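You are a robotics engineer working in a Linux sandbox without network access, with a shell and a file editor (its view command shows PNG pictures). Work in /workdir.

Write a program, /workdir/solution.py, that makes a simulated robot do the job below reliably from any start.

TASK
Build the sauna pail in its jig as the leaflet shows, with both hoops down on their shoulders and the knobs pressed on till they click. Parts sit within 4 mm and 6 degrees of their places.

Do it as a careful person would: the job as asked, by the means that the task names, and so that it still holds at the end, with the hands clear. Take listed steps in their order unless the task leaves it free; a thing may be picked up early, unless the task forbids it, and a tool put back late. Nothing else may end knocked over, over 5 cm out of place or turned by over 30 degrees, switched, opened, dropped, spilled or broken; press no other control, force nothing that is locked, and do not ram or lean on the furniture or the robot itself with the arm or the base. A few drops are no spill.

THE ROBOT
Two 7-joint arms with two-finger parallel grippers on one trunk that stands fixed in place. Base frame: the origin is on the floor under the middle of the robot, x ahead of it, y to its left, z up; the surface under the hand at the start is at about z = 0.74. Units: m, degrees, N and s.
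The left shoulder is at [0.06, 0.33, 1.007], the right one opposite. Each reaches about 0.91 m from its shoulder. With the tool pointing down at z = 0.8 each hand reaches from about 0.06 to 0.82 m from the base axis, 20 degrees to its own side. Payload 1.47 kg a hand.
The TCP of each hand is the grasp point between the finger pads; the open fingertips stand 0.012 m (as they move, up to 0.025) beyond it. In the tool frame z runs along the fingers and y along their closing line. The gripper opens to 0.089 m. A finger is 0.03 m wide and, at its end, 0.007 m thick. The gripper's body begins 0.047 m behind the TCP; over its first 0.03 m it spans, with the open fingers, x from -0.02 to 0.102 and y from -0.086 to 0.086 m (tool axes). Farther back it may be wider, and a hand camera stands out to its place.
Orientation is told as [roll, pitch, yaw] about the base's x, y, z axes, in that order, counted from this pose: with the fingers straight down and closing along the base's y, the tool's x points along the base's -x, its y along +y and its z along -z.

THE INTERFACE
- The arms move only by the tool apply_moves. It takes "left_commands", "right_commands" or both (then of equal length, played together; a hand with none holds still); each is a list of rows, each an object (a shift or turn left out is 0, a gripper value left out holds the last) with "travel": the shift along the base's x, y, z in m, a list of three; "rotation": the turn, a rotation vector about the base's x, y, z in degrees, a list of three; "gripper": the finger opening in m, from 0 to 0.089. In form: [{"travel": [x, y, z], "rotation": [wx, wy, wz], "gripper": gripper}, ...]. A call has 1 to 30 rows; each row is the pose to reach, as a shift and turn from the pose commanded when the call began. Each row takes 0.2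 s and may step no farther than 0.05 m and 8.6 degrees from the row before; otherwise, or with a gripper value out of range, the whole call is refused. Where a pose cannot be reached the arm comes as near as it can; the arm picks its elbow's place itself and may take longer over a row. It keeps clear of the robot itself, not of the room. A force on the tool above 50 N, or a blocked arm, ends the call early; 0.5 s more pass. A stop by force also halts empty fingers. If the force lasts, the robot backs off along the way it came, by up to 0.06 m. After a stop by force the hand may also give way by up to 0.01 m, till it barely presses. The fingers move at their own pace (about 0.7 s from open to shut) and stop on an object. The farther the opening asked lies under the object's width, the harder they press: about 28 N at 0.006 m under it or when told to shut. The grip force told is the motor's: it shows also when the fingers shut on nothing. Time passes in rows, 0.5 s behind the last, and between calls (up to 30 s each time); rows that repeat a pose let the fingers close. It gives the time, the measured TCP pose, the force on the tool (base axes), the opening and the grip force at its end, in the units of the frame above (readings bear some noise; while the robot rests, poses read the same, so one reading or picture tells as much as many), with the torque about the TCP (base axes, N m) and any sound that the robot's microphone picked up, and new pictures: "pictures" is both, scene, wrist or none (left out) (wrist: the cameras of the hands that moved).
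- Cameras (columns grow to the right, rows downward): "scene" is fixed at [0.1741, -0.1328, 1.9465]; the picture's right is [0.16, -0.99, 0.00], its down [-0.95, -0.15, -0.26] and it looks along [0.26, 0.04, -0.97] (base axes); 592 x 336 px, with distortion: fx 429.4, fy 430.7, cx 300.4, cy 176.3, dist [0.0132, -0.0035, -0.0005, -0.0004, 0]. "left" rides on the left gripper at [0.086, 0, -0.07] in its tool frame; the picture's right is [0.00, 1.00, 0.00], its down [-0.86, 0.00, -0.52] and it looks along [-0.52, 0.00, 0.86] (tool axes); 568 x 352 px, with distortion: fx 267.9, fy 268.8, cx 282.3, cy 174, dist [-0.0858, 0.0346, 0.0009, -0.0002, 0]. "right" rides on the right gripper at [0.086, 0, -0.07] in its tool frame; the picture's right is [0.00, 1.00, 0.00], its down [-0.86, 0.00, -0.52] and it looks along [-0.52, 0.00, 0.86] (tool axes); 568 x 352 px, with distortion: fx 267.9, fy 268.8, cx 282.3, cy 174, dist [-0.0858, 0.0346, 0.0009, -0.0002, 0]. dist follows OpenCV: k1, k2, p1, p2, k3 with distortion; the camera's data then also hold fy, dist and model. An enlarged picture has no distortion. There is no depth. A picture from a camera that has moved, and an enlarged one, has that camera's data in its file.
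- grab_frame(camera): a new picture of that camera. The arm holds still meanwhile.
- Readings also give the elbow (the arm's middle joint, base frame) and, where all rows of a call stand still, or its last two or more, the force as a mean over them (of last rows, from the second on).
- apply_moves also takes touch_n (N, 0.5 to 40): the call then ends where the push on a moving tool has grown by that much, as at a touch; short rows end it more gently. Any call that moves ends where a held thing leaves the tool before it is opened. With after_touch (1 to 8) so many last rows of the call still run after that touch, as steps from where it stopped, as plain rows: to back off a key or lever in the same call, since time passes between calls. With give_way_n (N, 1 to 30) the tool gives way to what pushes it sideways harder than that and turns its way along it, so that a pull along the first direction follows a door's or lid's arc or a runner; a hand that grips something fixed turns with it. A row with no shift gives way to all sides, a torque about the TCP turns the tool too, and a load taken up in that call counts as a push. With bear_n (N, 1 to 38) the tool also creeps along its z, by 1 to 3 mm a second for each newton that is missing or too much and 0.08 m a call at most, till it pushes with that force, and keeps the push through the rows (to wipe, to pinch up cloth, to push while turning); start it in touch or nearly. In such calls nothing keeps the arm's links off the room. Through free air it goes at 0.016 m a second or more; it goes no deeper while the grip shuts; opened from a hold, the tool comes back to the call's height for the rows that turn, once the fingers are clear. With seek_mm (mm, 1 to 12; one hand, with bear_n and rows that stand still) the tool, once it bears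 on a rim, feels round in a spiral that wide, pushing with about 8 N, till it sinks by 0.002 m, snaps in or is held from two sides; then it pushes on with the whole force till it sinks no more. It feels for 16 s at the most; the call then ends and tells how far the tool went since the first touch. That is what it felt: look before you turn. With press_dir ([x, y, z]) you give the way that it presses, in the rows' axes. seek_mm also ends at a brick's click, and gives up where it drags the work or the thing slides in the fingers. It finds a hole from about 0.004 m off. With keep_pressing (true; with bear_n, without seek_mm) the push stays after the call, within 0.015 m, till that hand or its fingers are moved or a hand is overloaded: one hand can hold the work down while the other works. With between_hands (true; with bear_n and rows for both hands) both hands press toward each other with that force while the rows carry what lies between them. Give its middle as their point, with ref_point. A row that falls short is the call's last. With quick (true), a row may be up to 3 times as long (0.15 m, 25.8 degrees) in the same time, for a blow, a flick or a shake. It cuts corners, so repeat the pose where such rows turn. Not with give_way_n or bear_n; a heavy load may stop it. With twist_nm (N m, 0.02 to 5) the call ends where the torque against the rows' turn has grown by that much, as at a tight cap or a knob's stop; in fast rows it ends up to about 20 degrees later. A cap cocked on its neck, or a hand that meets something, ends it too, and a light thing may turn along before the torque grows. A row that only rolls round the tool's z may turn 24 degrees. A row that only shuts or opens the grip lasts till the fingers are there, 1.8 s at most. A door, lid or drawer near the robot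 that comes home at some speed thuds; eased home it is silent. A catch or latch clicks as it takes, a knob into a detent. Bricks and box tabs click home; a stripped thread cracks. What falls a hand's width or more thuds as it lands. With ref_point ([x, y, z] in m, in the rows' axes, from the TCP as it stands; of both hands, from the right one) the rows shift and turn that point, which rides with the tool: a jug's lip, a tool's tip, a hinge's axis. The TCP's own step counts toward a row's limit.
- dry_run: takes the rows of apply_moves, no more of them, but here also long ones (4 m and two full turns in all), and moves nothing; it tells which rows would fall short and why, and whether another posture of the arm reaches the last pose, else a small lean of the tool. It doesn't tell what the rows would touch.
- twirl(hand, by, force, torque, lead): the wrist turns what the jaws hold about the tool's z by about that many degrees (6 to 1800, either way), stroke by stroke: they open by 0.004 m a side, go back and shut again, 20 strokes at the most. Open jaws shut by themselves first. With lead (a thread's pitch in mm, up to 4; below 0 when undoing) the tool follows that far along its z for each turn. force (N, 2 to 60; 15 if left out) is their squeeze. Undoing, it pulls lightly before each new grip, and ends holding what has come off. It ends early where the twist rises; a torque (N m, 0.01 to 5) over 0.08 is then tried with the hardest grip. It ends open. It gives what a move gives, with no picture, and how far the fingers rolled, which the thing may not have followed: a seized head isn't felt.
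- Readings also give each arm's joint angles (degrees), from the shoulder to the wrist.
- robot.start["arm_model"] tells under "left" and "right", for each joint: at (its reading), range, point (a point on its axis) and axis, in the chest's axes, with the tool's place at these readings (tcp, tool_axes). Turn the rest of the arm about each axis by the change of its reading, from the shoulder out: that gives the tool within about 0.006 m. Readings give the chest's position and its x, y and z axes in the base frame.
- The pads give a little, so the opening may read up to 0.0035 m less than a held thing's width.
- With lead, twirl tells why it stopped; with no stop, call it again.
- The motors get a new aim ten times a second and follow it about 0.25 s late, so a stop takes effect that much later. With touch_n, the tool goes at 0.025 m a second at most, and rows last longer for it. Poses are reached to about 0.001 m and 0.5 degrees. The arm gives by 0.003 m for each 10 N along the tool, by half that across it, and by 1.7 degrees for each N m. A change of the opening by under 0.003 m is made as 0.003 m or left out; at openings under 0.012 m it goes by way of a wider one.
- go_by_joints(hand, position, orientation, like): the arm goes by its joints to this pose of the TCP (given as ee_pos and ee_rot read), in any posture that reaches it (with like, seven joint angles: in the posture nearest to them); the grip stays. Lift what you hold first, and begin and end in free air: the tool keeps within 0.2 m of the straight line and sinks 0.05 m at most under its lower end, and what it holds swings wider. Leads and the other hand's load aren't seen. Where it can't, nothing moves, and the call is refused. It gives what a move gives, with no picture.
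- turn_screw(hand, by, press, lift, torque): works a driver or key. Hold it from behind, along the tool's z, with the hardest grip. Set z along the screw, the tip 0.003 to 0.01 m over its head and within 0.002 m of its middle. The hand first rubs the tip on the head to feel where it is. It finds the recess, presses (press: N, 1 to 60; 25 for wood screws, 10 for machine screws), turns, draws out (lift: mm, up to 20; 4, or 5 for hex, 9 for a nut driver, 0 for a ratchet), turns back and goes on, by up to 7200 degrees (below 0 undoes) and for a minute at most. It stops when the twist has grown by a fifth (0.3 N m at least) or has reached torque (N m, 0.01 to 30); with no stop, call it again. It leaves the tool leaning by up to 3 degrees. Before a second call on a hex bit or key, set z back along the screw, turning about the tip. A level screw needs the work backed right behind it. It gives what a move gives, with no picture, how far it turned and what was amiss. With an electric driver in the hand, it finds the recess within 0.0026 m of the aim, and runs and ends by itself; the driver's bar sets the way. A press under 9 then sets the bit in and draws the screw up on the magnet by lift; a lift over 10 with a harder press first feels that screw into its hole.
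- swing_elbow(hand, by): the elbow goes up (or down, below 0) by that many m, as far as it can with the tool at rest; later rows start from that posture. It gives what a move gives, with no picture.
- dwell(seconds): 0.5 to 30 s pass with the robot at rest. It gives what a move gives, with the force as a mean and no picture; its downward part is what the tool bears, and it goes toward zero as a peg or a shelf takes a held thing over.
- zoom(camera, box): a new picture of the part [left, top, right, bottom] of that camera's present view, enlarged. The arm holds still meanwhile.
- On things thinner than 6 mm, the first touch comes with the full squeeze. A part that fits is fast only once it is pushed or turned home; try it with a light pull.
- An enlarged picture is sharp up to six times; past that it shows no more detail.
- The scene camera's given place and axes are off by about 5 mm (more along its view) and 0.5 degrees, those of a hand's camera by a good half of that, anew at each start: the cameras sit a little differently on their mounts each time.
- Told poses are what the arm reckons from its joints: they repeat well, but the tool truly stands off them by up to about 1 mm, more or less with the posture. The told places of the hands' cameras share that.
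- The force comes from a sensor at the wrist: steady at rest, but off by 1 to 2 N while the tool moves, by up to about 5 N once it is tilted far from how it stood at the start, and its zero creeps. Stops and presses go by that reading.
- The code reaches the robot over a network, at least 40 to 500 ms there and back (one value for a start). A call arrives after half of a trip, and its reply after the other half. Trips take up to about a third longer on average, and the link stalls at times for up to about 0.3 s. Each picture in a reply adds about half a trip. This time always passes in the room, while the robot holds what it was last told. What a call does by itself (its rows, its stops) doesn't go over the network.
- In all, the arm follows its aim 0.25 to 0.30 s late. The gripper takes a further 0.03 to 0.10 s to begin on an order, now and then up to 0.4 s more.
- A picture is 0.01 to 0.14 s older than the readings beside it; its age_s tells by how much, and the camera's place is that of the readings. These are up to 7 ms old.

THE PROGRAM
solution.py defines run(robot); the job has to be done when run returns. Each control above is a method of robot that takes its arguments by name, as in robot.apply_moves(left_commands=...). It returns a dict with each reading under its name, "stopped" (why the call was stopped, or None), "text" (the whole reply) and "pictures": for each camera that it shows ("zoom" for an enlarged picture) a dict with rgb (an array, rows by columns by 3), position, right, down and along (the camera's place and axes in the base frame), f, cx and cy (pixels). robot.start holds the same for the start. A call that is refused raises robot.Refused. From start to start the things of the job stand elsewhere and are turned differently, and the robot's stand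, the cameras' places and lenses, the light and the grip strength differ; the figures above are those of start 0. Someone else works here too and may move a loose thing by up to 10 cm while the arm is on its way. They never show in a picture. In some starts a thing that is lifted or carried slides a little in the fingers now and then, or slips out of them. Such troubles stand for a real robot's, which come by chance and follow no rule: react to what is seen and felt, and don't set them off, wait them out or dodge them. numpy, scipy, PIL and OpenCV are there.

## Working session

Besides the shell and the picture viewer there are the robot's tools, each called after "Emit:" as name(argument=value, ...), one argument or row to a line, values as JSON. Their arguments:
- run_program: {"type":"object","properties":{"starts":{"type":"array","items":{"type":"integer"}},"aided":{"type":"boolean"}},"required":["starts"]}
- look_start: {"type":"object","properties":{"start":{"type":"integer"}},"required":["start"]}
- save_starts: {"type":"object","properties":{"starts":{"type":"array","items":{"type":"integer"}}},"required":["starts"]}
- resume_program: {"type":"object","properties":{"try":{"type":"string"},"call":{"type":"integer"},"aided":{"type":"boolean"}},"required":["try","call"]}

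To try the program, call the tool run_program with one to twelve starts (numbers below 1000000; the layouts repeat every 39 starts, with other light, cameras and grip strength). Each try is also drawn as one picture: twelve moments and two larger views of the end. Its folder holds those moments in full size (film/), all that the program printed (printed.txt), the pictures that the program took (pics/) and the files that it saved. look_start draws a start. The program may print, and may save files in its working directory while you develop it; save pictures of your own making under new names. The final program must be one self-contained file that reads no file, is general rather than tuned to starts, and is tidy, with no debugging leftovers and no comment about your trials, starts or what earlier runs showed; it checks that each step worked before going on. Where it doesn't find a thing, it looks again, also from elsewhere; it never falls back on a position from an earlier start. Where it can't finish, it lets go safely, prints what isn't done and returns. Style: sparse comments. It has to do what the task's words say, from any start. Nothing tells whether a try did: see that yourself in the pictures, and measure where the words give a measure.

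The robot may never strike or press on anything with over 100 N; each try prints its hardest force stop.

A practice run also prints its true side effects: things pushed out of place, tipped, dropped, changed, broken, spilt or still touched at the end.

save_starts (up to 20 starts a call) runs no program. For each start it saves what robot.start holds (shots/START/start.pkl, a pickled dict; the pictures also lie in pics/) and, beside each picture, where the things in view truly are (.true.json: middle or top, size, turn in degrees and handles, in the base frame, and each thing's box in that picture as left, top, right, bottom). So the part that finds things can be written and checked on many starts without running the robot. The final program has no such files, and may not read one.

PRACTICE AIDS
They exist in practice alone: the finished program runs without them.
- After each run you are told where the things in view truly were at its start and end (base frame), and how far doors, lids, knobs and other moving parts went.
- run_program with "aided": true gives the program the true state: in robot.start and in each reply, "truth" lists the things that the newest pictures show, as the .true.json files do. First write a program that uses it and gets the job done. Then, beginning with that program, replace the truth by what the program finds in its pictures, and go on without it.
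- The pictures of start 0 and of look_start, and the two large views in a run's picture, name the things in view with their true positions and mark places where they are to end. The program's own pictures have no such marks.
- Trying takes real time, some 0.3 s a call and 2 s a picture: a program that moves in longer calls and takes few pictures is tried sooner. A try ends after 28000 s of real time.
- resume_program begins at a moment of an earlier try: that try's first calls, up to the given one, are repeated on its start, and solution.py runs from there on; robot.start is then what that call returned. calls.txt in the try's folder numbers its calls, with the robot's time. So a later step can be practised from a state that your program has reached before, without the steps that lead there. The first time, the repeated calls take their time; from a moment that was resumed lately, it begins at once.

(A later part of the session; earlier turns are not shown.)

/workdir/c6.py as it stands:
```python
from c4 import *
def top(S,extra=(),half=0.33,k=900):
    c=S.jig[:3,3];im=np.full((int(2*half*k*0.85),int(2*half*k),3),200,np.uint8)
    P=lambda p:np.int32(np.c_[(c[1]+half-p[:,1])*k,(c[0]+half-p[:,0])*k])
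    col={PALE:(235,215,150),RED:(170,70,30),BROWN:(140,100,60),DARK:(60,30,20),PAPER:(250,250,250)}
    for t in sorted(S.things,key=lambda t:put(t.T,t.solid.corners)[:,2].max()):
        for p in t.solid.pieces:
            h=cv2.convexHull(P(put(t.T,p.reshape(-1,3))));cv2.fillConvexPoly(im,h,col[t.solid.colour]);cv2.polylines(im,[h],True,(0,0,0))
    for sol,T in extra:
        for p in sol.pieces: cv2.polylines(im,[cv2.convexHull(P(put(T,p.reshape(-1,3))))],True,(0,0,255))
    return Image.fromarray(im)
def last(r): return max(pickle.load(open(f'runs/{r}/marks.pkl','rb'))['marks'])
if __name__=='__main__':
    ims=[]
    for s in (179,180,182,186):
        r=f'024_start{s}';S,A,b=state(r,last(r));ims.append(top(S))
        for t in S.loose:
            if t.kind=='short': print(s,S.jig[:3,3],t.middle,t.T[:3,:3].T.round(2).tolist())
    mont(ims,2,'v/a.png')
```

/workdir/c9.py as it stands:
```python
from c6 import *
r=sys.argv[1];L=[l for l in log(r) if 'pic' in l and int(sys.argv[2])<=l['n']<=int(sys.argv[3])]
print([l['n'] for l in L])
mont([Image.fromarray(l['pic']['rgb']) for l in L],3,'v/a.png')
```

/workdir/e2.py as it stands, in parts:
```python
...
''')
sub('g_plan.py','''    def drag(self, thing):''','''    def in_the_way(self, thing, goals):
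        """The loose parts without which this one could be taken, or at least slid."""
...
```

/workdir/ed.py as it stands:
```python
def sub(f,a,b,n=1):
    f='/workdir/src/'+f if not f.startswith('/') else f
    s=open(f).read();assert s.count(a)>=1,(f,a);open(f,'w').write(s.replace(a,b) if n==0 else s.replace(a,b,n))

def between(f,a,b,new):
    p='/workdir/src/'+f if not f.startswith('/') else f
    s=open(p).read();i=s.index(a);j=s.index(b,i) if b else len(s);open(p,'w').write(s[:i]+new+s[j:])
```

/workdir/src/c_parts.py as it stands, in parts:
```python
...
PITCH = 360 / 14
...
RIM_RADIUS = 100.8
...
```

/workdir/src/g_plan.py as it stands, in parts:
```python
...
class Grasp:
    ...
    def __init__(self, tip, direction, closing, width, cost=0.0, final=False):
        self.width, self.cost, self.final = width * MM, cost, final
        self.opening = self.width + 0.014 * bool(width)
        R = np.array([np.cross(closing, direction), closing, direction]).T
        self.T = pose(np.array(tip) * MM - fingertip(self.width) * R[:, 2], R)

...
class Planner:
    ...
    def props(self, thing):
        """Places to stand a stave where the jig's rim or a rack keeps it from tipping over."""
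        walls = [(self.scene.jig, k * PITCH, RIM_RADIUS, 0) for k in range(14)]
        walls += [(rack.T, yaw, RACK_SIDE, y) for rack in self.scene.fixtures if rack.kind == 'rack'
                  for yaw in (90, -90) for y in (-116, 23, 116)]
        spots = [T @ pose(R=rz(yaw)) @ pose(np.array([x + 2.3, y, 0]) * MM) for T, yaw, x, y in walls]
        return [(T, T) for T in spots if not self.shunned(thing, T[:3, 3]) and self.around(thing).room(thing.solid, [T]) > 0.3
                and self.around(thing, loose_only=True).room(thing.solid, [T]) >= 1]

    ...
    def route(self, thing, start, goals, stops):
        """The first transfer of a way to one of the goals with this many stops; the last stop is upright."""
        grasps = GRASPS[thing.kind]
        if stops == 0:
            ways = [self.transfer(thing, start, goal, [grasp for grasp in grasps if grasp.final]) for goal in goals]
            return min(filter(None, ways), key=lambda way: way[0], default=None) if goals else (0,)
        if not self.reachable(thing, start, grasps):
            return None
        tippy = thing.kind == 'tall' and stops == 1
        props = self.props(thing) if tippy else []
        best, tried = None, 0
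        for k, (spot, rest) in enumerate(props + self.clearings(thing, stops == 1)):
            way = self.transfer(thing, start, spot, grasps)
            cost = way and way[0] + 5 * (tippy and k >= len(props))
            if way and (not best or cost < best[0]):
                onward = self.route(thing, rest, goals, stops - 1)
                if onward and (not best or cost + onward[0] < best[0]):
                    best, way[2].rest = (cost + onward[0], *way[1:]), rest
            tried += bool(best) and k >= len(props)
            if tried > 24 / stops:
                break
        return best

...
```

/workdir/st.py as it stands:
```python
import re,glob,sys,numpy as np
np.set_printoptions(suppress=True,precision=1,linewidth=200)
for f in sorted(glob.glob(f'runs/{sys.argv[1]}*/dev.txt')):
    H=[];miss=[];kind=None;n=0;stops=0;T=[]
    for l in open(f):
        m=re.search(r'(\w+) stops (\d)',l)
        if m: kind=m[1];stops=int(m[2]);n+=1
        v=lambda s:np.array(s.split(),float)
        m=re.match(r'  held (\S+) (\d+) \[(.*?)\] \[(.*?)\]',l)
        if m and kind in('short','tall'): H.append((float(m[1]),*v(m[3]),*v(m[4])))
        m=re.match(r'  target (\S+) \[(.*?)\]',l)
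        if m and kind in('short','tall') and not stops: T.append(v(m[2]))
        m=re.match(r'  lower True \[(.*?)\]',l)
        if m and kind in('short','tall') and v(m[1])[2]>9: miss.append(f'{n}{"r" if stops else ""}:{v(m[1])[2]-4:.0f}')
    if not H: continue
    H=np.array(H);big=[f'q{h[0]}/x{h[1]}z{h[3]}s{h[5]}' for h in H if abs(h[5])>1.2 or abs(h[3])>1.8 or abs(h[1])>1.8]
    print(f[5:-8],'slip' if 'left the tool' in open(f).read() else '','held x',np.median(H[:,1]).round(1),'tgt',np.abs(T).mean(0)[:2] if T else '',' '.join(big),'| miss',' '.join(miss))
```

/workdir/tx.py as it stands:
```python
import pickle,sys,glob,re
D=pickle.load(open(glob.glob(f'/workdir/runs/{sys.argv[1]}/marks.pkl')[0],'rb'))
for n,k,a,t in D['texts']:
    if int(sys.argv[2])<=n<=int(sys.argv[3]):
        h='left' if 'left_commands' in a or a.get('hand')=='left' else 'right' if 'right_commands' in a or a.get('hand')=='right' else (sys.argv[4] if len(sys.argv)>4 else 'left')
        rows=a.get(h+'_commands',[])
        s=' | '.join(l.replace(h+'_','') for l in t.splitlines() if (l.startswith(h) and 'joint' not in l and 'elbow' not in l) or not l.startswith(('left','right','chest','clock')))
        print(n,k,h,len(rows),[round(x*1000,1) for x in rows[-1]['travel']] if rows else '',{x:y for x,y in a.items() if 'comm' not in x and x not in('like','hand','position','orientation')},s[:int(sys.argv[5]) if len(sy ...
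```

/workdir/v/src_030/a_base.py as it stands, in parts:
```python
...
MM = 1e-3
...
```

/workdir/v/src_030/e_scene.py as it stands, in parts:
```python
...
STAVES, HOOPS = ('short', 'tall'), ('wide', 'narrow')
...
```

Emit:
run_program(
  starts=[274,298,299,275,278,283,284],
  aided=true,
)

```text
start 274: the program ran to its end; ended at 1451 s after 852 calls; force stops 0; side effects: none; picture: runs/037_start274/film.png
truly, at the start (base frame, m): tall brown stave middle [0.43, -0.235, 0.839], turned -112.0 degrees; short pale stave middle [0.3, -0.377, 0.802], turned -128.0 degrees; short pale stave middle [0.653, -0.173, 0.802], turned 172.0 degrees; short pale stave middle [0.658, -0.076, 0.802], turned -3.0 degrees; short pale stave middle [0.588, -0.028, 0.802], turned -42.0 degrees; short pale stave middle [0.357, -0.464, 0.802], turned 88.0 degrees; short pale stave middle [0.432, -0.476, 0.802], turned -44.0 degrees; tall brown stave middle [0.5, -0.089, 0.784], turned 67.0 degrees; short pale stave middle [0.57, -0.047, 0.757], turned 24.0 degrees; short pale stave middle [0.663, 0.086, 0.802], turned -95.0 degrees; short pale stave middle [0.382, -0.02, 0.802], turned 154.0 degrees; short pale stave middle [0.377, 0.253, 0.802], turned -136.0 degrees; short pale stave middle [0.299, 0.124, 0.802], turned -146.0 degrees; short pale stave middle [0.301, -0.181, 0.802], turned -174.0 degrees; wide copper hoop middle [0.594, 0.254, 0.748], turned -14.0 degrees; narrow copper hoop middle [0.591, -0.466, 0.748], turned -105.0 degrees
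truly, at the end (base frame, m): tall brown stave middle [0.48, -0.054, 0.849], turned 90.0 degrees; short pale stave middle [0.421, -0.177, 0.812], turned -142.0 degrees; short pale stave middle [0.512, -0.061, 0.812], turned 64.0 degrees; short pale stave middle [0.447, -0.061, 0.812], turned 115.0 degrees; short pale stave middle [0.407, -0.111, 0.812], turned 167.0 degrees; short pale stave middle [0.553, -0.147, 0.812], turned -13.0 degrees; short pale stave middle [0.421, -0.082, 0.812], turned 141.0 degrees; tall brown stave middle [0.48, -0.205, 0.849], turned -90.0 degrees; short pale stave middle [0.406, -0.146, 0.812], turned -168.0 degrees; short pale stave middle [0.447, -0.198, 0.812], turned -116.0 degrees; short pale stave middle [0.539, -0.177, 0.812], turned -39.0 degrees; short pale stave middle [0.512, -0.198, 0.812], turned -65.0 degrees; short pale stave middle [0.538, -0.082, 0.812], turned 38.0 degrees; short pale stave middle [0.553, -0.112, 0.812], turned 12.0 degrees; wide copper hoop middle [0.48, -0.13, 0.788], turned 66.0 degrees; narrow copper hoop middle [0.48, -0.13, 0.854], turned 132.0 degrees
[]
The pail is built.
clock 1450.8 cpu 88 MB 520

start 298: the program ran to its end; ended at 1716 s after 895 calls; force stops 0; side effects: none; picture: runs/037_start298/film.png
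truly, at the start (base frame, m): tall brown stave middle [0.573, -0.227, 0.764], turned -67.0 degrees; short pale stave middle [0.446, -0.383, 0.802], turned -41.0 degrees; short pale stave middle [0.576, -0.363, 0.802], turned 52.0 degrees; short pale stave middle [0.58, -0.446, 0.802], turned 72.0 degrees; short pale stave middle [0.281, -0.429, 0.802], turned 41.0 degrees; short pale stave middle [0.641, -0.42, 0.802], turned 11.0 degrees; short pale stave middle [0.614, -0.172, 0.802], turned -139.0 degrees; tall brown stave middle [0.64, 0.159, 0.839], turned -136.0 degrees; short pale stave middle [0.279, 0.041, 0.802], turned 93.0 degrees; short pale stave middle [0.613, -0.02, 0.802], turned 1.0 degrees; short pale stave middle [0.366, -0.031, 0.802], turned -143.0 degrees; short pale stave middle [0.28, -0.168, 0.802], turned 74.0 degrees; short pale stave middle [0.347, 0.16, 0.802], turned -51.0 degrees; short pale stave middle [0.47, 0.137, 0.802], turned 124.0 degrees; wide copper hoop middle [0.484, 0.267, 0.748], turned 7.0 degrees; narrow copper hoop middle [0.43, -0.567, 0.748], turned 155.0 degrees
truly, at the end (base frame, m): tall brown stave middle [0.481, -0.205, 0.849], turned -89.0 degrees; short pale stave middle [0.448, -0.062, 0.812], turned 115.0 degrees; short pale stave middle [0.554, -0.113, 0.812], turned 13.0 degrees; short pale stave middle [0.513, -0.062, 0.812], turned 64.0 degrees; short pale stave middle [0.448, -0.198, 0.812], turned -116.0 degrees; short pale stave middle [0.421, -0.177, 0.812], turned -142.0 degrees; short pale stave middle [0.407, -0.147, 0.812], turned -167.0 degrees; tall brown stave middle [0.481, -0.055, 0.849], turned 90.0 degrees; short pale stave middle [0.54, -0.176, 0.813], turned -39.0 degrees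; short pale stave middle [0.421, -0.082, 0.812], turned 141.0 degrees; short pale stave middle [0.539, -0.083, 0.812], turned 38.0 degrees; short pale stave middle [0.407, -0.113, 0.812], turned 167.0 degrees; short pale stave middle [0.514, -0.197, 0.813], turned -65.0 degrees; short pale stave middle [0.554, -0.146, 0.812], turned -13.0 degrees; wide copper hoop middle [0.48, -0.13, 0.789], turned 118.0 degrees; narrow copper hoop middle [0.48, -0.13, 0.854], turned 0.0 degrees
[('something has turned up.', 1)]
The pail is built.
clock 1715.7 cpu 117 MB 520

start 299: the program ran to its end; ended at 1530 s after 958 calls; force stops 0; side effects: none; picture: runs/037_start299/film.png
truly, at the start (base frame, m): tall brown stave middle [0.746, -0.246, 0.839], turned -157.0 degrees; short pale stave middle [0.442, -0.258, 0.802], turned 133.0 degrees; short pale stave middle [0.396, -0.137, 0.802], turned -26.0 degrees; short pale stave middle [0.567, -0.011, 0.802], turned 77.0 degrees; short pale stave middle [0.639, -0.013, 0.802], turned -109.0 degrees; short pale stave middle [0.706, -0.222, 0.757], turned -171.0 degrees; short pale stave middle [0.642, -0.363, 0.749], turned 159.0 degrees; tall brown stave middle [0.655, 0.093, 0.839], turned -90.0 degrees; short pale stave middle [0.387, 0.082, 0.802], turned 57.0 degrees; short pale stave middle [0.72, -0.058, 0.802], turned -88.0 degrees; short pale stave middle [0.581, 0.088, 0.802], turned -70.0 degrees; short pale stave middle [0.773, -0.131, 0.802], turned -176.0 degrees; short pale stave middle [0.492, 0.141, 0.802], turned -14.0 degrees; short pale stave middle [0.417, -0.191, 0.802], turned 72.0 degrees; wide copper hoop middle [0.729, 0.278, 0.748], turned 142.0 degrees; narrow copper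 hoop middle [0.623, -0.548, 0.748], turned -166.0 degrees
truly, at the end (base frame, m): tall brown stave middle [0.581, -0.205, 0.85], turned -89.0 degrees; short pale stave middle [0.654, -0.112, 0.812], turned 14.0 degrees; short pale stave middle [0.639, -0.082, 0.812], turned 40.0 degrees; short pale stave middle [0.52, -0.084, 0.812], turned 142.0 degrees; short pale stave middle [0.64, -0.177, 0.812], turned -38.0 degrees; short pale stave middle [0.506, -0.114, 0.812], turned 168.0 degrees; short pale stave middle [0.506, -0.147, 0.812], turned -167.0 degrees; tall brown stave middle [0.58, -0.054, 0.849], turned 91.0 degrees; short pale stave middle [0.614, -0.198, 0.812], turned -64.0 degrees; short pale stave middle [0.548, -0.198, 0.812], turned -115.0 degrees; short pale stave middle [0.547, -0.062, 0.812], turned 116.0 degrees; short pale stave middle [0.522, -0.178, 0.812], turned -141.0 degrees; short pale stave middle [0.654, -0.146, 0.812], turned -13.0 degrees; short pale stave middle [0.613, -0.062, 0.813], turned 65.0 degrees; wide copper hoop middle [0.58, -0.13, 0.788], turned -21.0 degrees; narrow copper hoop middle [0.581, -0.13, 0.854], turned -40.0 degrees
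[('the fingers missed a part.', 1)]
The pail is built.
clock 1529.8 cpu 100 MB 517

start 275: the program ran to its end; ended at 1586 s after 774 calls; force stops 0; side effects: none; picture: runs/037_start275/film.png
truly, at the start (base frame, m): tall brown stave middle [0.33, -0.184, 0.839], turned 176.0 degrees; short pale stave middle [0.644, -0.032, 0.802], turned 18.0 degrees; short pale stave middle [0.361, -0.411, 0.802], turned -118.0 degrees; short pale stave middle [0.561, -0.009, 0.802], turned 91.0 degrees; short pale stave middle [0.659, -0.317, 0.802], turned -173.0 degrees; short pale stave middle [0.371, -0.252, 0.802], turned -105.0 degrees; short pale stave middle [0.317, -0.357, 0.802], turned 172.0 degrees; tall brown stave middle [0.341, -0.08, 0.839], turned -155.0 degrees; short pale stave middle [0.443, 0.188, 0.756], turned 91.0 degrees; short pale stave middle [0.647, 0.107, 0.802], turned 39.0 degrees; short pale stave middle [0.553, -0.238, 0.802], turned -136.0 degrees; short pale stave middle [0.303, 0.228, 0.802], turned 106.0 degrees; short pale stave middle [0.611, -0.13, 0.802], turned 169.0 degrees; short pale stave middle [0.334, -0.01, 0.802], turned -29.0 degrees; wide copper hoop middle [0.564, 0.286, 0.748], turned 55.0 degrees; narrow copper hoop middle [0.572, -0.481, 0.748], turned 177.0 degrees
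truly, at the end (base frame, m): tall brown stave middle [0.48, -0.205, 0.849], turned -90.0 degrees; short pale stave middle [0.513, -0.198, 0.812], turned -64.0 degrees; short pale stave middle [0.421, -0.177, 0.812], turned -141.0 degrees; short pale stave middle [0.42, -0.083, 0.812], turned 141.0 degrees; short pale stave middle [0.513, -0.062, 0.813], turned 64.0 degrees; short pale stave middle [0.553, -0.148, 0.812], turned -13.0 degrees; short pale stave middle [0.406, -0.113, 0.812], turned 167.0 degrees; tall brown stave middle [0.48, -0.055, 0.85], turned 89.0 degrees; short pale stave middle [0.406, -0.147, 0.812], turned -167.0 degrees; short pale stave middle [0.448, -0.062, 0.812], turned 115.0 degrees; short pale stave middle [0.553, -0.113, 0.812], turned 14.0 degrees; short pale stave middle [0.447, -0.199, 0.812], turned -115.0 degrees; short pale stave middle [0.539, -0.083, 0.812], turned 39.0 degrees; short pale stave middle [0.539, -0.178, 0.812], turned -38.0 degrees; wide copper hoop middle [0.479, -0.131, 0.788], turned -77.0 degrees; narrow copper hoop middle [0.48, -0.13, 0.854], turned -91.0 degrees
[]
The pail is built.
clock 1584.9 cpu 63 MB 518

start 278: the program ran to its end; ended at 1618 s after 962 calls; force stops 0; side effects: none; picture: runs/037_start278/film.png
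truly, at the start (base frame, m): tall brown stave middle [0.54, -0.016, 0.839], turned 85.0 degrees; short pale stave middle [0.547, -0.203, 0.802], turned -168.0 degrees; short pale stave middle [0.495, -0.275, 0.777], turned -130.0 degrees; short pale stave middle [0.602, -0.387, 0.802], turned -92.0 degrees; short pale stave middle [0.262, -0.456, 0.802], turned -151.0 degrees; short pale stave middle [0.366, -0.201, 0.802], turned 133.0 degrees; short pale stave middle [0.344, -0.382, 0.802], turned 2.0 degrees; tall brown stave middle [0.285, 0.166, 0.839], turned -93.0 degrees; short pale stave middle [0.24, 0.171, 0.802], turned 3.0 degrees; short pale stave middle [0.262, -0.125, 0.802], turned 75.0 degrees; short pale stave middle [0.271, -0.019, 0.802], turned 166.0 degrees; short pale stave middle [0.574, -0.107, 0.802], turned 5.0 degrees; short pale stave middle [0.524, 0.032, 0.802], turned 138.0 degrees; short pale stave middle [0.437, 0.177, 0.802], turned -107.0 degrees; wide copper hoop middle [0.41, 0.323, 0.748], turned 85.0 degrees; narrow copper hoop middle [0.47, -0.415, 0.748], turned -90.0 degrees
truly, at the end (base frame, m): tall brown stave middle [0.431, -0.156, 0.849], turned -89.0 degrees; short pale stave middle [0.489, -0.032, 0.812], turned 39.0 degrees; short pale stave middle [0.356, -0.097, 0.812], turned -167.0 degrees; short pale stave middle [0.503, -0.097, 0.812], turned -13.0 degrees; short pale stave middle [0.356, -0.063, 0.812], turned 168.0 degrees; short pale stave middle [0.371, -0.128, 0.812], turned -142.0 degrees; short pale stave middle [0.463, -0.012, 0.812], turned 64.0 degrees; tall brown stave middle [0.431, -0.005, 0.849], turned 90.0 degrees; short pale stave middle [0.398, -0.149, 0.812], turned -115.0 degrees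; short pale stave middle [0.371, -0.032, 0.812], turned 142.0 degrees; short pale stave middle [0.489, -0.127, 0.812], turned -39.0 degrees; short pale stave middle [0.398, -0.011, 0.812], turned 116.0 degrees; short pale stave middle [0.504, -0.062, 0.812], turned 13.0 degrees; short pale stave middle [0.463, -0.148, 0.812], turned -64.0 degrees; wide copper hoop middle [0.429, -0.08, 0.788], turned 63.0 degrees; narrow copper hoop middle [0.43, -0.08, 0.854], turned 62.0 degrees
[('something has turned up.', 2)]
The pail is built.
clock 1617.5 cpu 114 MB 518

start 283: the program ran to its end; ended at 1317 s after 811 calls; force stops 0; side effects: none; picture: runs/037_start283/film.png
truly, at the start (base frame, m): tall brown stave middle [0.462, -0.281, 0.772], turned 166.0 degrees; short pale stave middle [0.306, -0.394, 0.802], turned -73.0 degrees; short pale stave middle [0.412, -0.332, 0.802], turned 17.0 degrees; short pale stave middle [0.64, -0.181, 0.802], turned -111.0 degrees; short pale stave middle [0.332, -0.498, 0.802], turned 13.0 degrees; short pale stave middle [0.28, -0.02, 0.802], turned 50.0 degrees; short pale stave middle [0.419, -0.447, 0.802], turned 27.0 degrees; tall brown stave middle [0.346, 0.151, 0.839], turned 169.0 degrees; short pale stave middle [0.633, -0.082, 0.802], turned -26.0 degrees; short pale stave middle [0.296, 0.302, 0.802], turned 96.0 degrees; short pale stave middle [0.621, 0.018, 0.802], turned -46.0 degrees; short pale stave middle [0.29, -0.127, 0.802], turned -146.0 degrees; short pale stave middle [0.53, 0.05, 0.802], turned 94.0 degrees; short pale stave middle [0.576, 0.015, 0.802], turned -177.0 degrees; wide copper hoop middle [0.521, 0.321, 0.748], turned 70.0 degrees; narrow copper hoop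 middle [0.569, -0.452, 0.748], turned -6.0 degrees
truly, at the end (base frame, m): tall brown stave middle [0.481, -0.156, 0.85], turned -90.0 degrees; short pale stave middle [0.422, -0.128, 0.812], turned -141.0 degrees; short pale stave middle [0.554, -0.098, 0.812], turned -14.0 degrees; short pale stave middle [0.54, -0.128, 0.812], turned -40.0 degrees; short pale stave middle [0.539, -0.033, 0.812], turned 38.0 degrees; short pale stave middle [0.513, -0.011, 0.813], turned 64.0 degrees; short pale stave middle [0.422, -0.032, 0.812], turned 141.0 degrees; tall brown stave middle [0.48, -0.004, 0.849], turned 90.0 degrees; short pale stave middle [0.448, -0.012, 0.812], turned 115.0 degrees; short pale stave middle [0.448, -0.149, 0.812], turned -115.0 degrees; short pale stave middle [0.407, -0.062, 0.812], turned 167.0 degrees; short pale stave middle [0.513, -0.148, 0.812], turned -65.0 degrees; short pale stave middle [0.554, -0.065, 0.812], turned 12.0 degrees; short pale stave middle [0.407, -0.096, 0.812], turned -168.0 degrees; wide copper hoop middle [0.481, -0.08, 0.788], turned -89.0 degrees; narrow copper hoop middle [0.481, -0.08, 0.854], turned 153.0 degrees
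[]
The pail is built.
clock 1316.7 cpu 68 MB 519

start 284: the program ran to its end; ended at 1786 s after 866 calls; force stops 0; side effects: none; picture: runs/037_start284/film.png
truly, at the start (base frame, m): tall brown stave middle [0.449, -0.269, 0.839], turned -137.0 degrees; short pale stave middle [0.711, -0.113, 0.802], turned 116.0 degrees; short pale stave middle [0.353, -0.36, 0.802], turned 134.0 degrees; short pale stave middle [0.641, -0.104, 0.802], turned -17.0 degrees; short pale stave middle [0.414, 0.054, 0.802], turned -128.0 degrees; short pale stave middle [0.36, -0.046, 0.802], turned -134.0 degrees; short pale stave middle [0.565, -0.163, 0.802], turned 70.0 degrees; tall brown stave middle [0.35, 0.071, 0.839], turned -129.0 degrees; short pale stave middle [0.57, 0.14, 0.777], turned -92.0 degrees; short pale stave middle [0.458, 0.187, 0.802], turned -79.0 degrees; short pale stave middle [0.656, 0.073, 0.802], turned -96.0 degrees; short pale stave middle [0.708, 0.031, 0.802], turned -64.0 degrees; short pale stave middle [0.565, 0.315, 0.802], turned -159.0 degrees; short pale stave middle [0.42, -0.146, 0.802], turned 83.0 degrees; wide copper hoop middle [0.72, 0.316, 0.748], turned -14.0 degrees; narrow copper hoop middle [0.679, -0.388, 0.748], turned -74.0 degrees
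truly, at the end (base frame, m): tall brown stave middle [0.53, 0.046, 0.849], turned 90.0 degrees; short pale stave middle [0.604, -0.013, 0.812], turned 13.0 degrees; short pale stave middle [0.498, -0.099, 0.813], turned -115.0 degrees; short pale stave middle [0.563, -0.098, 0.812], turned -64.0 degrees; short pale stave middle [0.604, -0.047, 0.812], turned -13.0 degrees; short pale stave middle [0.589, 0.018, 0.812], turned 39.0 degrees; short pale stave middle [0.472, 0.018, 0.812], turned 141.0 degrees; tall brown stave middle [0.531, -0.105, 0.849], turned -89.0 degrees; short pale stave middle [0.456, -0.046, 0.812], turned -168.0 degrees; short pale stave middle [0.498, 0.039, 0.812], turned 115.0 degrees; short pale stave middle [0.589, -0.078, 0.812], turned -38.0 degrees; short pale stave middle [0.472, -0.078, 0.813], turned -142.0 degrees; short pale stave middle [0.456, -0.012, 0.812], turned 167.0 degrees; short pale stave middle [0.563, 0.039, 0.812], turned 64.0 degrees; wide copper hoop middle [0.53, -0.03, 0.789], turned -138.0 degrees; narrow copper hoop middle [0.53, -0.03, 0.854], turned -89.0 degrees
[]
The pail is built.
clock 1785.4 cpu 76 MB 518
```

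```bash
cd /workdir && cp -r src v/src_037 && python st.py 037; for s in 298 299 278; do echo == $s; grep -B4 -A3 "Looking" runs/037_start$s/dev.txt | cut -c1-250; done; grep -A8 "tall stops 1" runs/037_*/dev.txt | cut -c1-200
```

```text
037_start274  held x -0.8 tgt [0.4 0.7]  | miss 
037_start275  held x -0.5 tgt [0.5 1.1]  | miss 
037_start278  held x -0.1 tgt [0.2 0.7] q0.8/x-0.7z0.8s7.6 q0.55/x-2.3z2.4s1.0 | miss 
037_start283  held x -0.1 tgt [0.5 0.7]  | miss 8:18 8:19 9:16 9:17
037_start284  held x -0.3 tgt [0.4 0.9] q0.52/x-0.7z2.2s-0.1 q0.49/x-1.5z3.0s1.2 | miss 11:18 11:18
037_start298  held x -0.4 tgt [0.3 0.8] q0.55/x-2.2z1.9s0.2 | miss 7:18 7:18
037_start299  held x -0.4 tgt [0.5 0.8] q0.42/x-1.9z0.2s0.5 | miss 
== 298
  placed 0.58 [-0.3 -0.  -0.1] [-0.4 -0.1 -0. ]
@117  drag tall right [0.069 0.014]
  pick 0.67 3.03 [0.0027 1.0599]
@130  tall stops 1 right [ 0.637 -0.215  0.765] tilt 83 tool 57 30 w 36 5.8 0.3 13.1 to [ 0.415 -0.25   0.74 ]
Looking again: something has turned up.
@134 stock stock 1 built; missing [] [('short', [0.662, -0.122, 0.748], 88, 0.63, 3.02), ('tall', [0.588, -0.222, 0.749], 88, 0.57, 3.02)]
@185  tall stops 1 left [ 0.588 -0.222  0.749] tilt 88 tool 46 42 w 36 6.4 0.5 14.8 to [0.582 0.076 0.74 ]
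  pick 0.75 3.04 [0.0014 0.9669]
== 299
@645 examine examined [('t', 0.46, 2.94, [0.3, 0.7, -0.7]), ('t', 0.5, 2.87, [0.4, 0.7, -0.6]), ('s', 0.39, 2.49, [1.5, 1.8, -0.9]), ('s', 0.4, 2.54, [0.7, -0.3, -1.1]), ('s', 0.28, 2.35, [0.5, 0.4, -0.9]), ('s', 0.38, 2.5, [0.1, 0.6, -0.9]), ('s', 0
@655  wide stops 0 left [0.731 0.277 0.748] tilt 0 tool 0 0 w 4 0.0 0.0 0.1 to [ 0.581 -0.13   0.871]
  pick 0.5 3.0 [0.0018 0.5285]
  grip 0.0337 [0.1 1.3 1.1] [0.0106 0.4483]
Looking again: the fingers missed a part.
@667 stock stock 14 built; missing [] []
@718 examine examined [('t', 0.45, 2.89, [-0.0, 1.3, -0.1]), ('t', 0.49, 2.94, [0.7, 1.1, -0.5]), ('s', 0.4, 2.59, [0.1, 1.8, -0.5]), ('s', 0.44, 2.64, [0.5, 0.1, -1.0]), ('s', 0.27, 2.35, [0.6, 0.4, -0.3]), ('s', 0.29, 2.4, [-0.3, 0.4, -0.2]), ('s',
@728  wide stops 0 left [0.704 0.234 0.748] tilt 0 tool 0 0 w 4 0.0 0.0 0.1 to [ 0.581 -0.13   0.871]
== 278
  grip 0.0336 [ 0.87  0.02 -0.66] [0.0005 0.3647]
  held 0.8 0 [-0.7  0.7  0.8] [ 0.4  7.6 -0. ]
  lower True [0.2 0.6 7.2]
@516  short stops 0 left [0.59  0.239 0.802] tilt 0 tool 2 2 w 12 0.0 0.0 0.0 to [ 0.362 -0.095  0.75 ]
Looking again: something has turned up.
@520 stock stock 13 built; missing [] [('short', [0.59, 0.288, 0.748], 88, 0.54, 2.97)]
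@571  short stops 1 left [0.59  0.288 0.748] tilt 88 tool 46 41 w 36 0.6 0.5 8.5 to [0.594 0.243 0.74 ]
  pick 0.83 3.04 [0.0031 2.0881]
--
  lower False [ 0.1 -0.7  0.3]
  held 0.62 0 [ 0.2 -0.1  0.3] [-0.  -0.1 -0.2]
@752 drop @755 examine examined [('t', 0.52, 2.79, [0.3, -0.5, -0.2]), ('t', 0.53, 2.76, [0.7, 1.0, -0.3]), ('s', 0.36, 2.48, [0.4, 0.3, -1.3]), ('s', 0.42, 2.47, [0.6, 0.1, -1.4]), ('s', 0.24, 2.1, [0.5, -0.4, -1.5]), ('s', 0.33, 2.17, [-0.1, 0.0, -
@765  bar stops 0 left [0.272 0.317 0.747] tilt 0 tool 25 25 w 22 1.5 0.2 4.2 to [ 0.429 -0.08   0.925]
Looking again: something has turned up.
@773 stock stock 16 built; missing [] []
@823  bar stops 0 left [0.277 0.24  0.747] tilt 0 tool 12 12 w 22 0.8 0.0 2.0 to [ 0.429 -0.08   0.925]
  pick 0.91 3.03 [0.001  0.0041]
runs/037_start274/dev.txt:@85  tall stops 1 left [ 0.5   -0.088  0.783] tilt 82 tool 40 42 w 36 0.9 0.5 9.2 to [0.581 0.077 0.74 ]
runs/037_start274/dev.txt-  pick 0.64 3.03 [0.0009 0.4571]
runs/037_start274/dev.txt-  grip 0.0361 [-0.02 -0.17  0.33] [0.0007 0.1387]
runs/037_start274/dev.txt-  held 0.53 0 [ 0.  -0.   0.3] [ 0.3 -0.7 -0.3]
runs/037_start274/dev.txt-  lower True [ 0.  -0.6  5.5]
runs/037_start274/dev.txt-@111  tall stops 0 left [ 0.429 -0.235  0.839] tilt 0 tool 0 0 w 9 0.0 0.0 0.0 to [ 0.48  -0.061  0.75 ]
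runs/037_start274/dev.txt-  pick 0.63 2.94 [0.0017 0.9564]
runs/037_start274/dev.txt-  grip 0.0095 [-0.04 -0.01  0.15] [0.0009 0.2149]
runs/037_start274/dev.txt-  held 0.56 0 [-0.6 -0.2 -0.3] [0.5 0.1 0.1]
--
runs/037_start283/dev.txt:@117  tall stops 1 right [ 0.461 -0.281  0.771] tilt 93 tool 51 42 w 34 0.7 0.5 9.4 to [0.581 0.124 0.74 ]
runs/037_start283/dev.txt-  pick 0.64 2.5 [0.0013 0.1733]
runs/037_start283/dev.txt-  grip 0.0328 [-0.27  0.21 -0.26] [0.0009 0.2929]
runs/037_start283/dev.txt-  held 0.62 0 [ 0.5  0.  -0.8] [0.1 0.2 0. ]
runs/037_start283/dev.txt-  lower True [ 0.2 -1.4  7.5]
runs/037_start283/dev.txt-@142  tall stops 0 left [0.582 0.13  0.839] tilt 0 tool 0 0 w 9 0.0 0.0 0.0 to [ 0.479 -0.149  0.75 ]
runs/037_start283/dev.txt-  pick 0.59 2.98 [0.003  1.0094]
runs/037_start283/dev.txt-  grip 0.0096 [-0.02  0.29  0.03] [0.0009 0.3006]
runs/037_start283/dev.txt-  held 0.61 0 [0.2 0.2 0.4] [-0.6 -0.5 -0.8]
--
runs/037_start298/dev.txt:@130  tall stops 1 right [ 0.637 -0.215  0.765] tilt 83 tool 57 30 w 36 5.8 0.3 13.1 to [ 0.415 -0.25   0.74 ]
runs/037_start298/dev.txt-Looking again: something has turned up.
runs/037_start298/dev.txt-@134 stock stock 1 built; missing [] [('short', [0.662, -0.122, 0.748], 88, 0.63, 3.02), ('tall', [0.588, -0.222, 0.749], 88, 0.57, 3.02)]
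runs/037_start298/dev.txt:@185  tall stops 1 left [ 0.588 -0.222  0.749] tilt 88 tool 46 42 w 36 6.4 0.5 14.8 to [0.582 0.076 0.74 ]
runs/037_start298/dev.txt-  pick 0.75 3.04 [0.0014 0.9669]
runs/037_start298/dev.txt-  grip 0.036 [-0.03  0.13  0.45] [0.0005 0.3829]
runs/037_start298/dev.txt-  held 0.52 0 [-0.5 -0.3  0. ] [ 0.2  1.1 -0. ]
runs/037_start298/dev.txt-  lower True [-0.8 -0.5  5.8]
runs/037_start298/dev.txt-@208  tall stops 0 left [0.582 0.083 0.84 ] tilt 0 tool 0 0 w 9 0.0 0.0 0.0 to [ 0.481 -0.198  0.75 ]
runs/037_start298/dev.txt-  pick 0.62 2.97 [0.001  0.8929]
runs/037_start298/dev.txt-  grip 0.0095 [-0.04 -0.34  0.7 ] [0.0008 0.3291]
runs/037_start298/dev.txt-  held 0.64 0 [-1.1 -0.5  1.4] [0.5 0.6 0.5]
```

View /workdir/runs/037_start278/film.png

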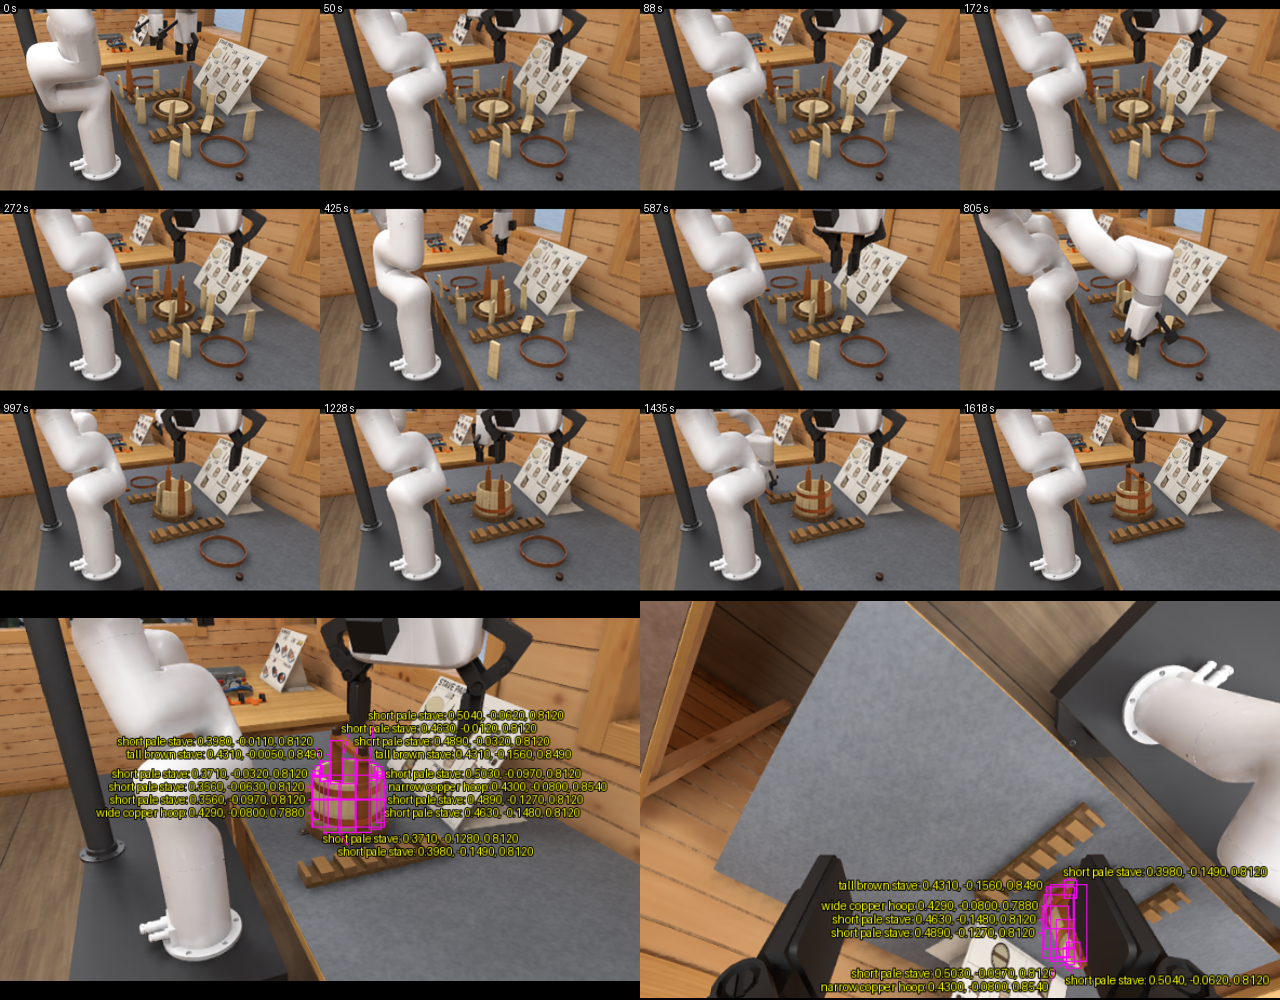

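```bash
cd /workdir && for s in 283 284 298; do echo == $s; grep -B7 -A4 -E "lower True .* 2[0-2]\.[0-9]? ?\]" runs/037_start$s/dev.txt | cut -c1-150 | head -40; done; python tx.py 037_start298 122 131 right 250; OMP_NUM_THREADS=1 python c9.py 037_start298 118 134
```

```text
== 283
  placed 0.38 [-1.1  0.7 -0.3] [-0.1  0.3  0.4]
@293  short stops 0 left [0.53  0.049 0.803] tilt 0 tool 2 2 w 12 0.0 0.0 0.0 to [ 0.547 -0.065  0.75 ]
  pick 0.71 2.98 [0.0007 0.9701]
  grip 0.0113 [-0.32  0.24  0.23] [0.001  0.4252]
  held 0.64 0 [-0.6 -0.1 -0.1] [0.  0.3 0.4]
  target 0.54 [ 0.6 -0.3 -0. ]
  lower False [ 0.2 -0.3 -0.5]
  lower True [ 1.1  0.4 21.8]
  lower True [-0.6 -0.4 22.6]
  lower True [ 0.7 -0.   4.4]
  placed 0.54 [-0.4 -0.1 -0.2] [-0. -0. -0.]
@330  short stops 0 right [ 0.411 -0.332  0.802] tilt 0 tool 2 2 w 12 0.0 0.0 0.0 to [ 0.546 -0.096  0.75 ]
  pick 0.66 2.84 [0.0005 2.4823]
  grip 0.0113 [ 0.    0.11 -0.14] [0.0014 0.3924]
  held 0.68 0 [0.2 0.  0.9] [-0.4 -0.1  0.3]
  target 0.55 [ 0.2  1.5 -0. ]
  lower False [-0.4  0.   0. ]
  lower True [ 0.9 -1.2 20.1]
  lower True [-0.2 -0.3 20.9]
  lower True [-0.  -0.   2.8]
  placed 0.42 [-1.8  0.1 -0.1] [-0.4 -0.1 -0. ]
@367  short stops 0 left [ 0.633 -0.082  0.802] tilt 0 tool 20 20 w 12 0.1 1.0 1.9 to [ 0.45  -0.019  0.75 ]
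  pick 0.71 2.91 [0.0015 0.9617]
== 284
  placed 0.3 [-0.6  0.  -0. ] [-0.3  0.4  0.3]
@390  short stops 0 right [ 0.564 -0.163  0.802] tilt 0 tool 2 2 w 12 0.0 0.0 0.0 to [0.477 0.013 0.75 ]
  pick 0.62 2.87 [0.0013 0.8957]
  grip 0.0112 [ 0.19 -0.22  0.59] [0.0007 0.3059]
  held 0.51 0 [ 0.1  0.3 -0.1] [ 0.1 -0.5 -0.3]
  target 0.48 [ 0.1 -0.1 -0. ]
  lower False [ 0.2 -0.1  0.2]
  lower True [ 0.7 -0.  21.5]
  lower True [ 0.3 -1.  22. ]
  lower True [ 0.1 -0.3  4.1]
  placed 0.41 [-0.8 -0.2 -0.5] [ 0.1  0.4 -0.2]
@427  short stops 0 left [0.709 0.031 0.802] tilt 0 tool 5 5 w 12 0.0 0.1 0.3 to [ 0.477 -0.072  0.75 ]
  pick 0.63 2.92 [0.0015 1.3578]
== 298
  placed 0.5 [ 0.   0.6 -0.6] [-0.7  0.1  0.4]
@300  short stops 0 right [ 0.367 -0.031  0.802] tilt 0 tool 2 2 w 12 0.0 0.0 0.0 to [ 0.535 -0.087  0.75 ]
  pick 0.69 2.65 [0.0011 0.584 ]
  grip 0.0112 [ 0.   -0.17  0.93] [0.0004 0.3997]
  held 0.67 0 [-0.2  0.2  0.2] [ 0.1 -0.8  1.2]
  target 0.64 [ 0.3  0.8 -0. ]
  lower False [-0.2 -0.   0.2]
  lower True [ 0.7 -0.1 21.8]
  lower True [ 0.1 -0.9 21.9]
  lower True [-0.5  0.7  4. ]
  placed 0.55 [-1.4  0.3 -0.5] [-0.6  0.2  0.1]
@337  short stops 0 left [0.28  0.041 0.802] tilt 0 tool 2 2 w 12 0.0 0.0 0.0 to [ 0.535 -0.172  0.75 ]
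  pick 0.72 2.56 [0.0007 1.1274]
122 apply_moves right 7 [0.0, -0.1, -185.2] {} ee_pos: [0.5804, -0.2536, 0.8401] | ee_rot: [27.7, -0.1, 11.7] | ft_force: [0.9, -0.6, 1.1] | wrist_torque: [-0.01, 0.12, 0.02] | grip_width: 0.0347 | finger_force: 0.1
123 dwell right 0  {'seconds': 0.5} ee_pos: [0.5803, -0.2542, 0.8394] | ee_rot: [27.8, 0.0, 11.8] | ft_force: [0.4, 0.0, 1.0] | mean force: [0.35, 0.01, 1.03] | wrist_torque: [-0.08, 0.06, -0.02] | grip_width: 0.0347 | finger_force: 0.1
124 grab_frame right 0  {'camera': 'right'} taken
125 apply_moves right 1 [0.0, 0.0, 0.0] {} ee_pos: [0.5803, -0.2542, 0.8394] | ee_rot: [27.8, 0.0, 11.8] | ft_force: [0.4, 0.1, 1.1] | mean force: [0.35, 0.02, 1.06] | wrist_torque: [-0.11, 0.05, -0.01] | grip_width: 0.0 | finger_force: 22.6
126 apply_moves right 16 [-6.7, 22.7, -50.1] {'touch_n': 3} ee_pos: [0.5736, -0.2314, 0.7932] | ee_rot: [27.3, 0.1, 11.8] | ft_force: [0.3, -0.6, 1.2] | wrist_torque: [-0.04, 0.01, -0.04] | grip_width: 0.0 | finger_force: 23.2 | stopped in row 16 (right hand): the force on the tool changed by as much as was a
127 apply_moves right 19 [68.6, 14.1, 0.0] {'bear_n': 5, 'press_dir': [0, 0, -1]} ee_pos: [0.6425, -0.2176, 0.7777] | ee_rot: [27.3, 0.1, 11.9] | ft_force: [-1.3, -0.4, 5.1] | wrist_torque: [-0.05, 0.03, -0.05] | grip_width: 0.0 | finger_force: 23.3
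128 apply_moves right 6 [0.0, 0.0, 60.0] {} ee_pos: [0.6418, -0.2173, 0.8354] | ee_rot: [27.3, 0.1, 11.8] | ft_force: [0.3, -0.4, 1.1] | wrist_torque: [-0.03, 0.04, -0.02] | grip_width: 0.0 | finger_force: 22.8
129 apply_moves right 1 [0.0, 0.0, 0.0] {} ee_pos: [0.6419, -0.2172, 0.8356] | ee_rot: [27.3, 0.1, 11.8] | ft_force: [0.2, -0.3, 1.2] | mean force: [0.3, -0.4, 1.17] | wrist_torque: [-0.05, 0.02, -0.03] | grip_width: 0.0599 | finger_force: 0.0
130 grab_frame right 0  {'camera': 'right'} taken
131 apply_moves right 9 [0.0, 0.0, 199.9] {} ee_pos: [0.6416, -0.2174, 1.0358] | ee_rot: [27.3, 0.1, 11.8] | ft_force: [0.6, -0.5, 0.9] | mean force: [0.2, -0.44, 1.25] | wrist_torque: [0.0, 0.09, -0.01] | grip_width: 0.0599 | finger_force: 0.0
[121, 124, 130, 134]
```

View /workdir/v/a.png

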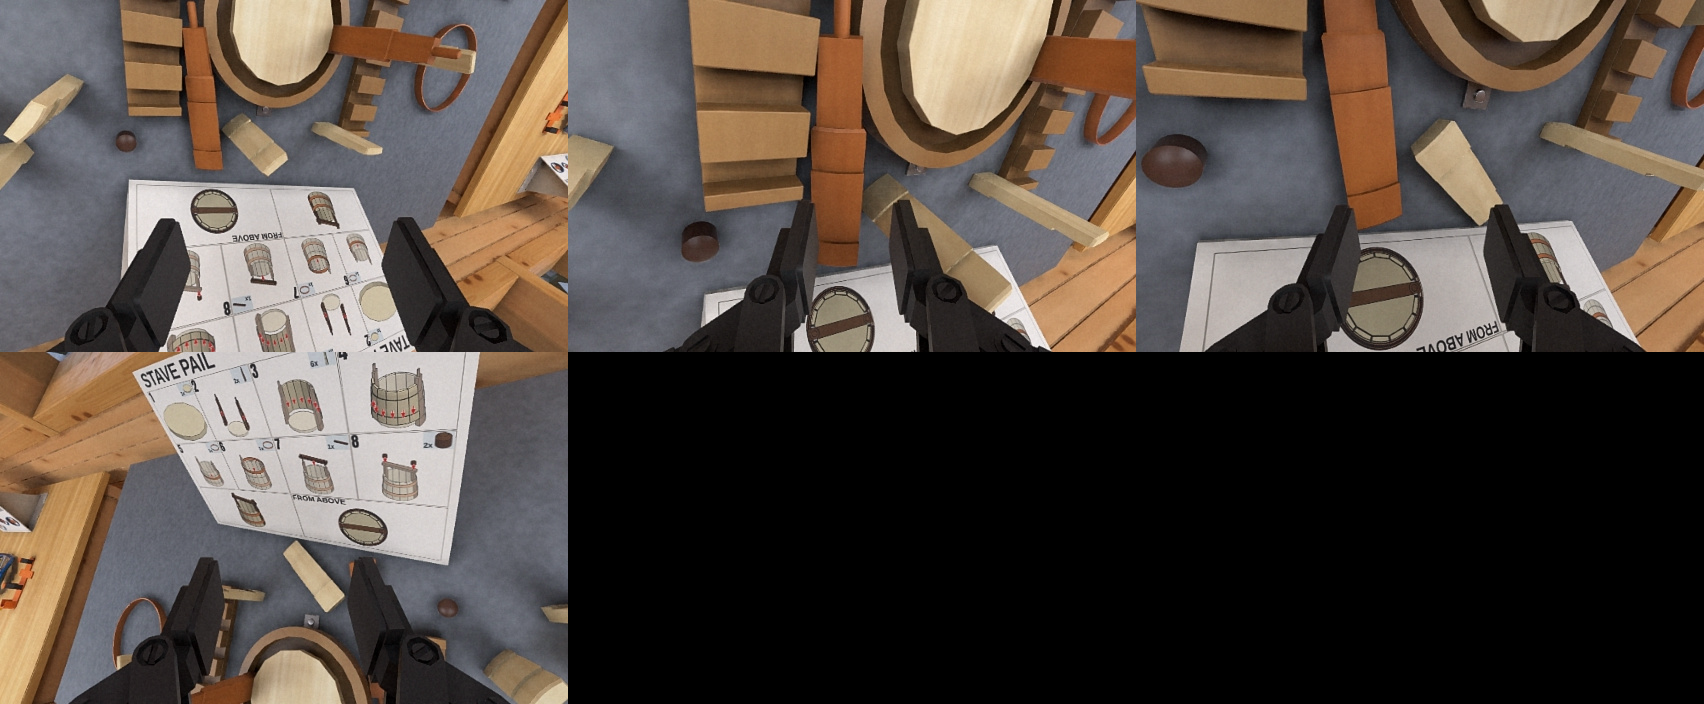

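```bash
cd /workdir && python - <<'E'
from ed import sub,between
sub('g_plan.py',"walls = [(self.scene.jig, k * PITCH, RIM_RADIUS, 0) for k in range(14)]","walls = [(self.scene.jig, k * PITCH, RIM_RADIUS, 0) for k in range(14) if thing.kind == 'tall']")
sub('g_plan.py','''        tippy = thing.kind == 'tall' and stops == 1
''','''        tippy = thing.kind in STAVES and stops == 1
''')
sub('g_plan.py',"cost = way and way[0] + 5 * (tippy and k >= len(props))","cost = way and way[0] + 4 * (tippy and k >= len(props) and way[1].grasp.by_edges)")
sub('g_plan.py',"self.width, self.cost, self.final = width * MM, cost, final\n","self.width, self.cost, self.final, self.by_edges = width * MM, cost, final, abs(closing[1]) > 0.5\n")
sub('g_plan.py','''        """The first transfer of a way to one of the goals with this many stops; the last stop is upright."""''','''        """The first transfer of a way to one of the goals with this many stops.

        The last stop is upright. A stave that is let go by its edges may tip over there, so it is better off at a prop.
        """''')
E
cat > x4.py <<'E'
FAULT={'knob':[1],'bar':[1],'wide':[1],'narrow':[0]}
E
sh mk.sh;export OMP_NUM_THREADS=1; (python t8.py 030_start261 030_start250 037_start278 > v/o1.txt 2>&1 &  python t8.py 030_start266 037_start299 030_start270 > v/o2.txt 2>&1; wait); cat v/o1.txt v/o2.txt
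```

```text
030_start261 27 [ 0.53 -0.18] 46s no(0s) t0:2Rr/t73/g7,18/4,0/20/[239 280]3s s0:2r/t51/g19,18/7,0/23/[-65 324]2s s0:1r/t88/g34,54/0,1/8/[   8 -206]1s t1:1r/t88/g46,42/1,1/8/[ 101 -206]3s s13:1r/t0/g32,32/0,0/7/[101 206]3s
030_start250 16 [0.58 0.02] 44s t0:2l/t94/g17,16/2,0/19/[ -20 -221]4s t0:1r/t94/g51,42/1,1/8/[ 93 -45]2s s0:2r/t88/g18,18/1,0/17/[  44 -416]3s s0:1r/t88/g46,42/1,1/8/[  8 145]2s s9:1l/t0/g10,10/0,0/7/[-131 -145]3s s11:1l/t88/g34,54/0,1/8/[-131 -145]5s s12:1l/t88/g34,54/2,1/11/[-131 -145]3s s13:2r/t95/g22,16/0,0/17/[   0 -522]5s s13:1r/t94/g51,42/1,1/9/[-131 -205]2s
037_start278 5 [ 0.43 -0.08] 19s s13:1r/t88/g46,42/1,1/9/[-131  145]3s
030_start266 32 [ 0.43 -0.13] 22s s0:1l/t87/g33,54/4,1/14/[ 76 198]8s s13:1r/t78/g37,42/0,1/8/[-63 185]2s
037_start299 26 [ 0.58 -0.13] 31s s11:1r/t0/g15,15/0,0/8/[  72 -128]1s s12:1r/t90/g48,42/1,1/10/[-130  145]1s s13:2r/t88/g19,18/0,0/15/[ 43 300]8s s13:1r/t88/g46,42/1,1/8/[-160 -145]2s
030_start270 36 [ 0.53 -0.08] 349s no(0s) s0:1Rr/t0/g20,20/0,0/6/[   8 -205]1s no(0s) s0:1Rr/t0/g2,2/1,0/6/[-131 -145]2s no(0s) drag(10s) s0:2l/t89/g2,2/0,1/17/[224  35]5s s0:1r/t88/g46,42/1,1/8/[  8 145]2s s13:0l/t0/g2,2/4,0/4/0s
```

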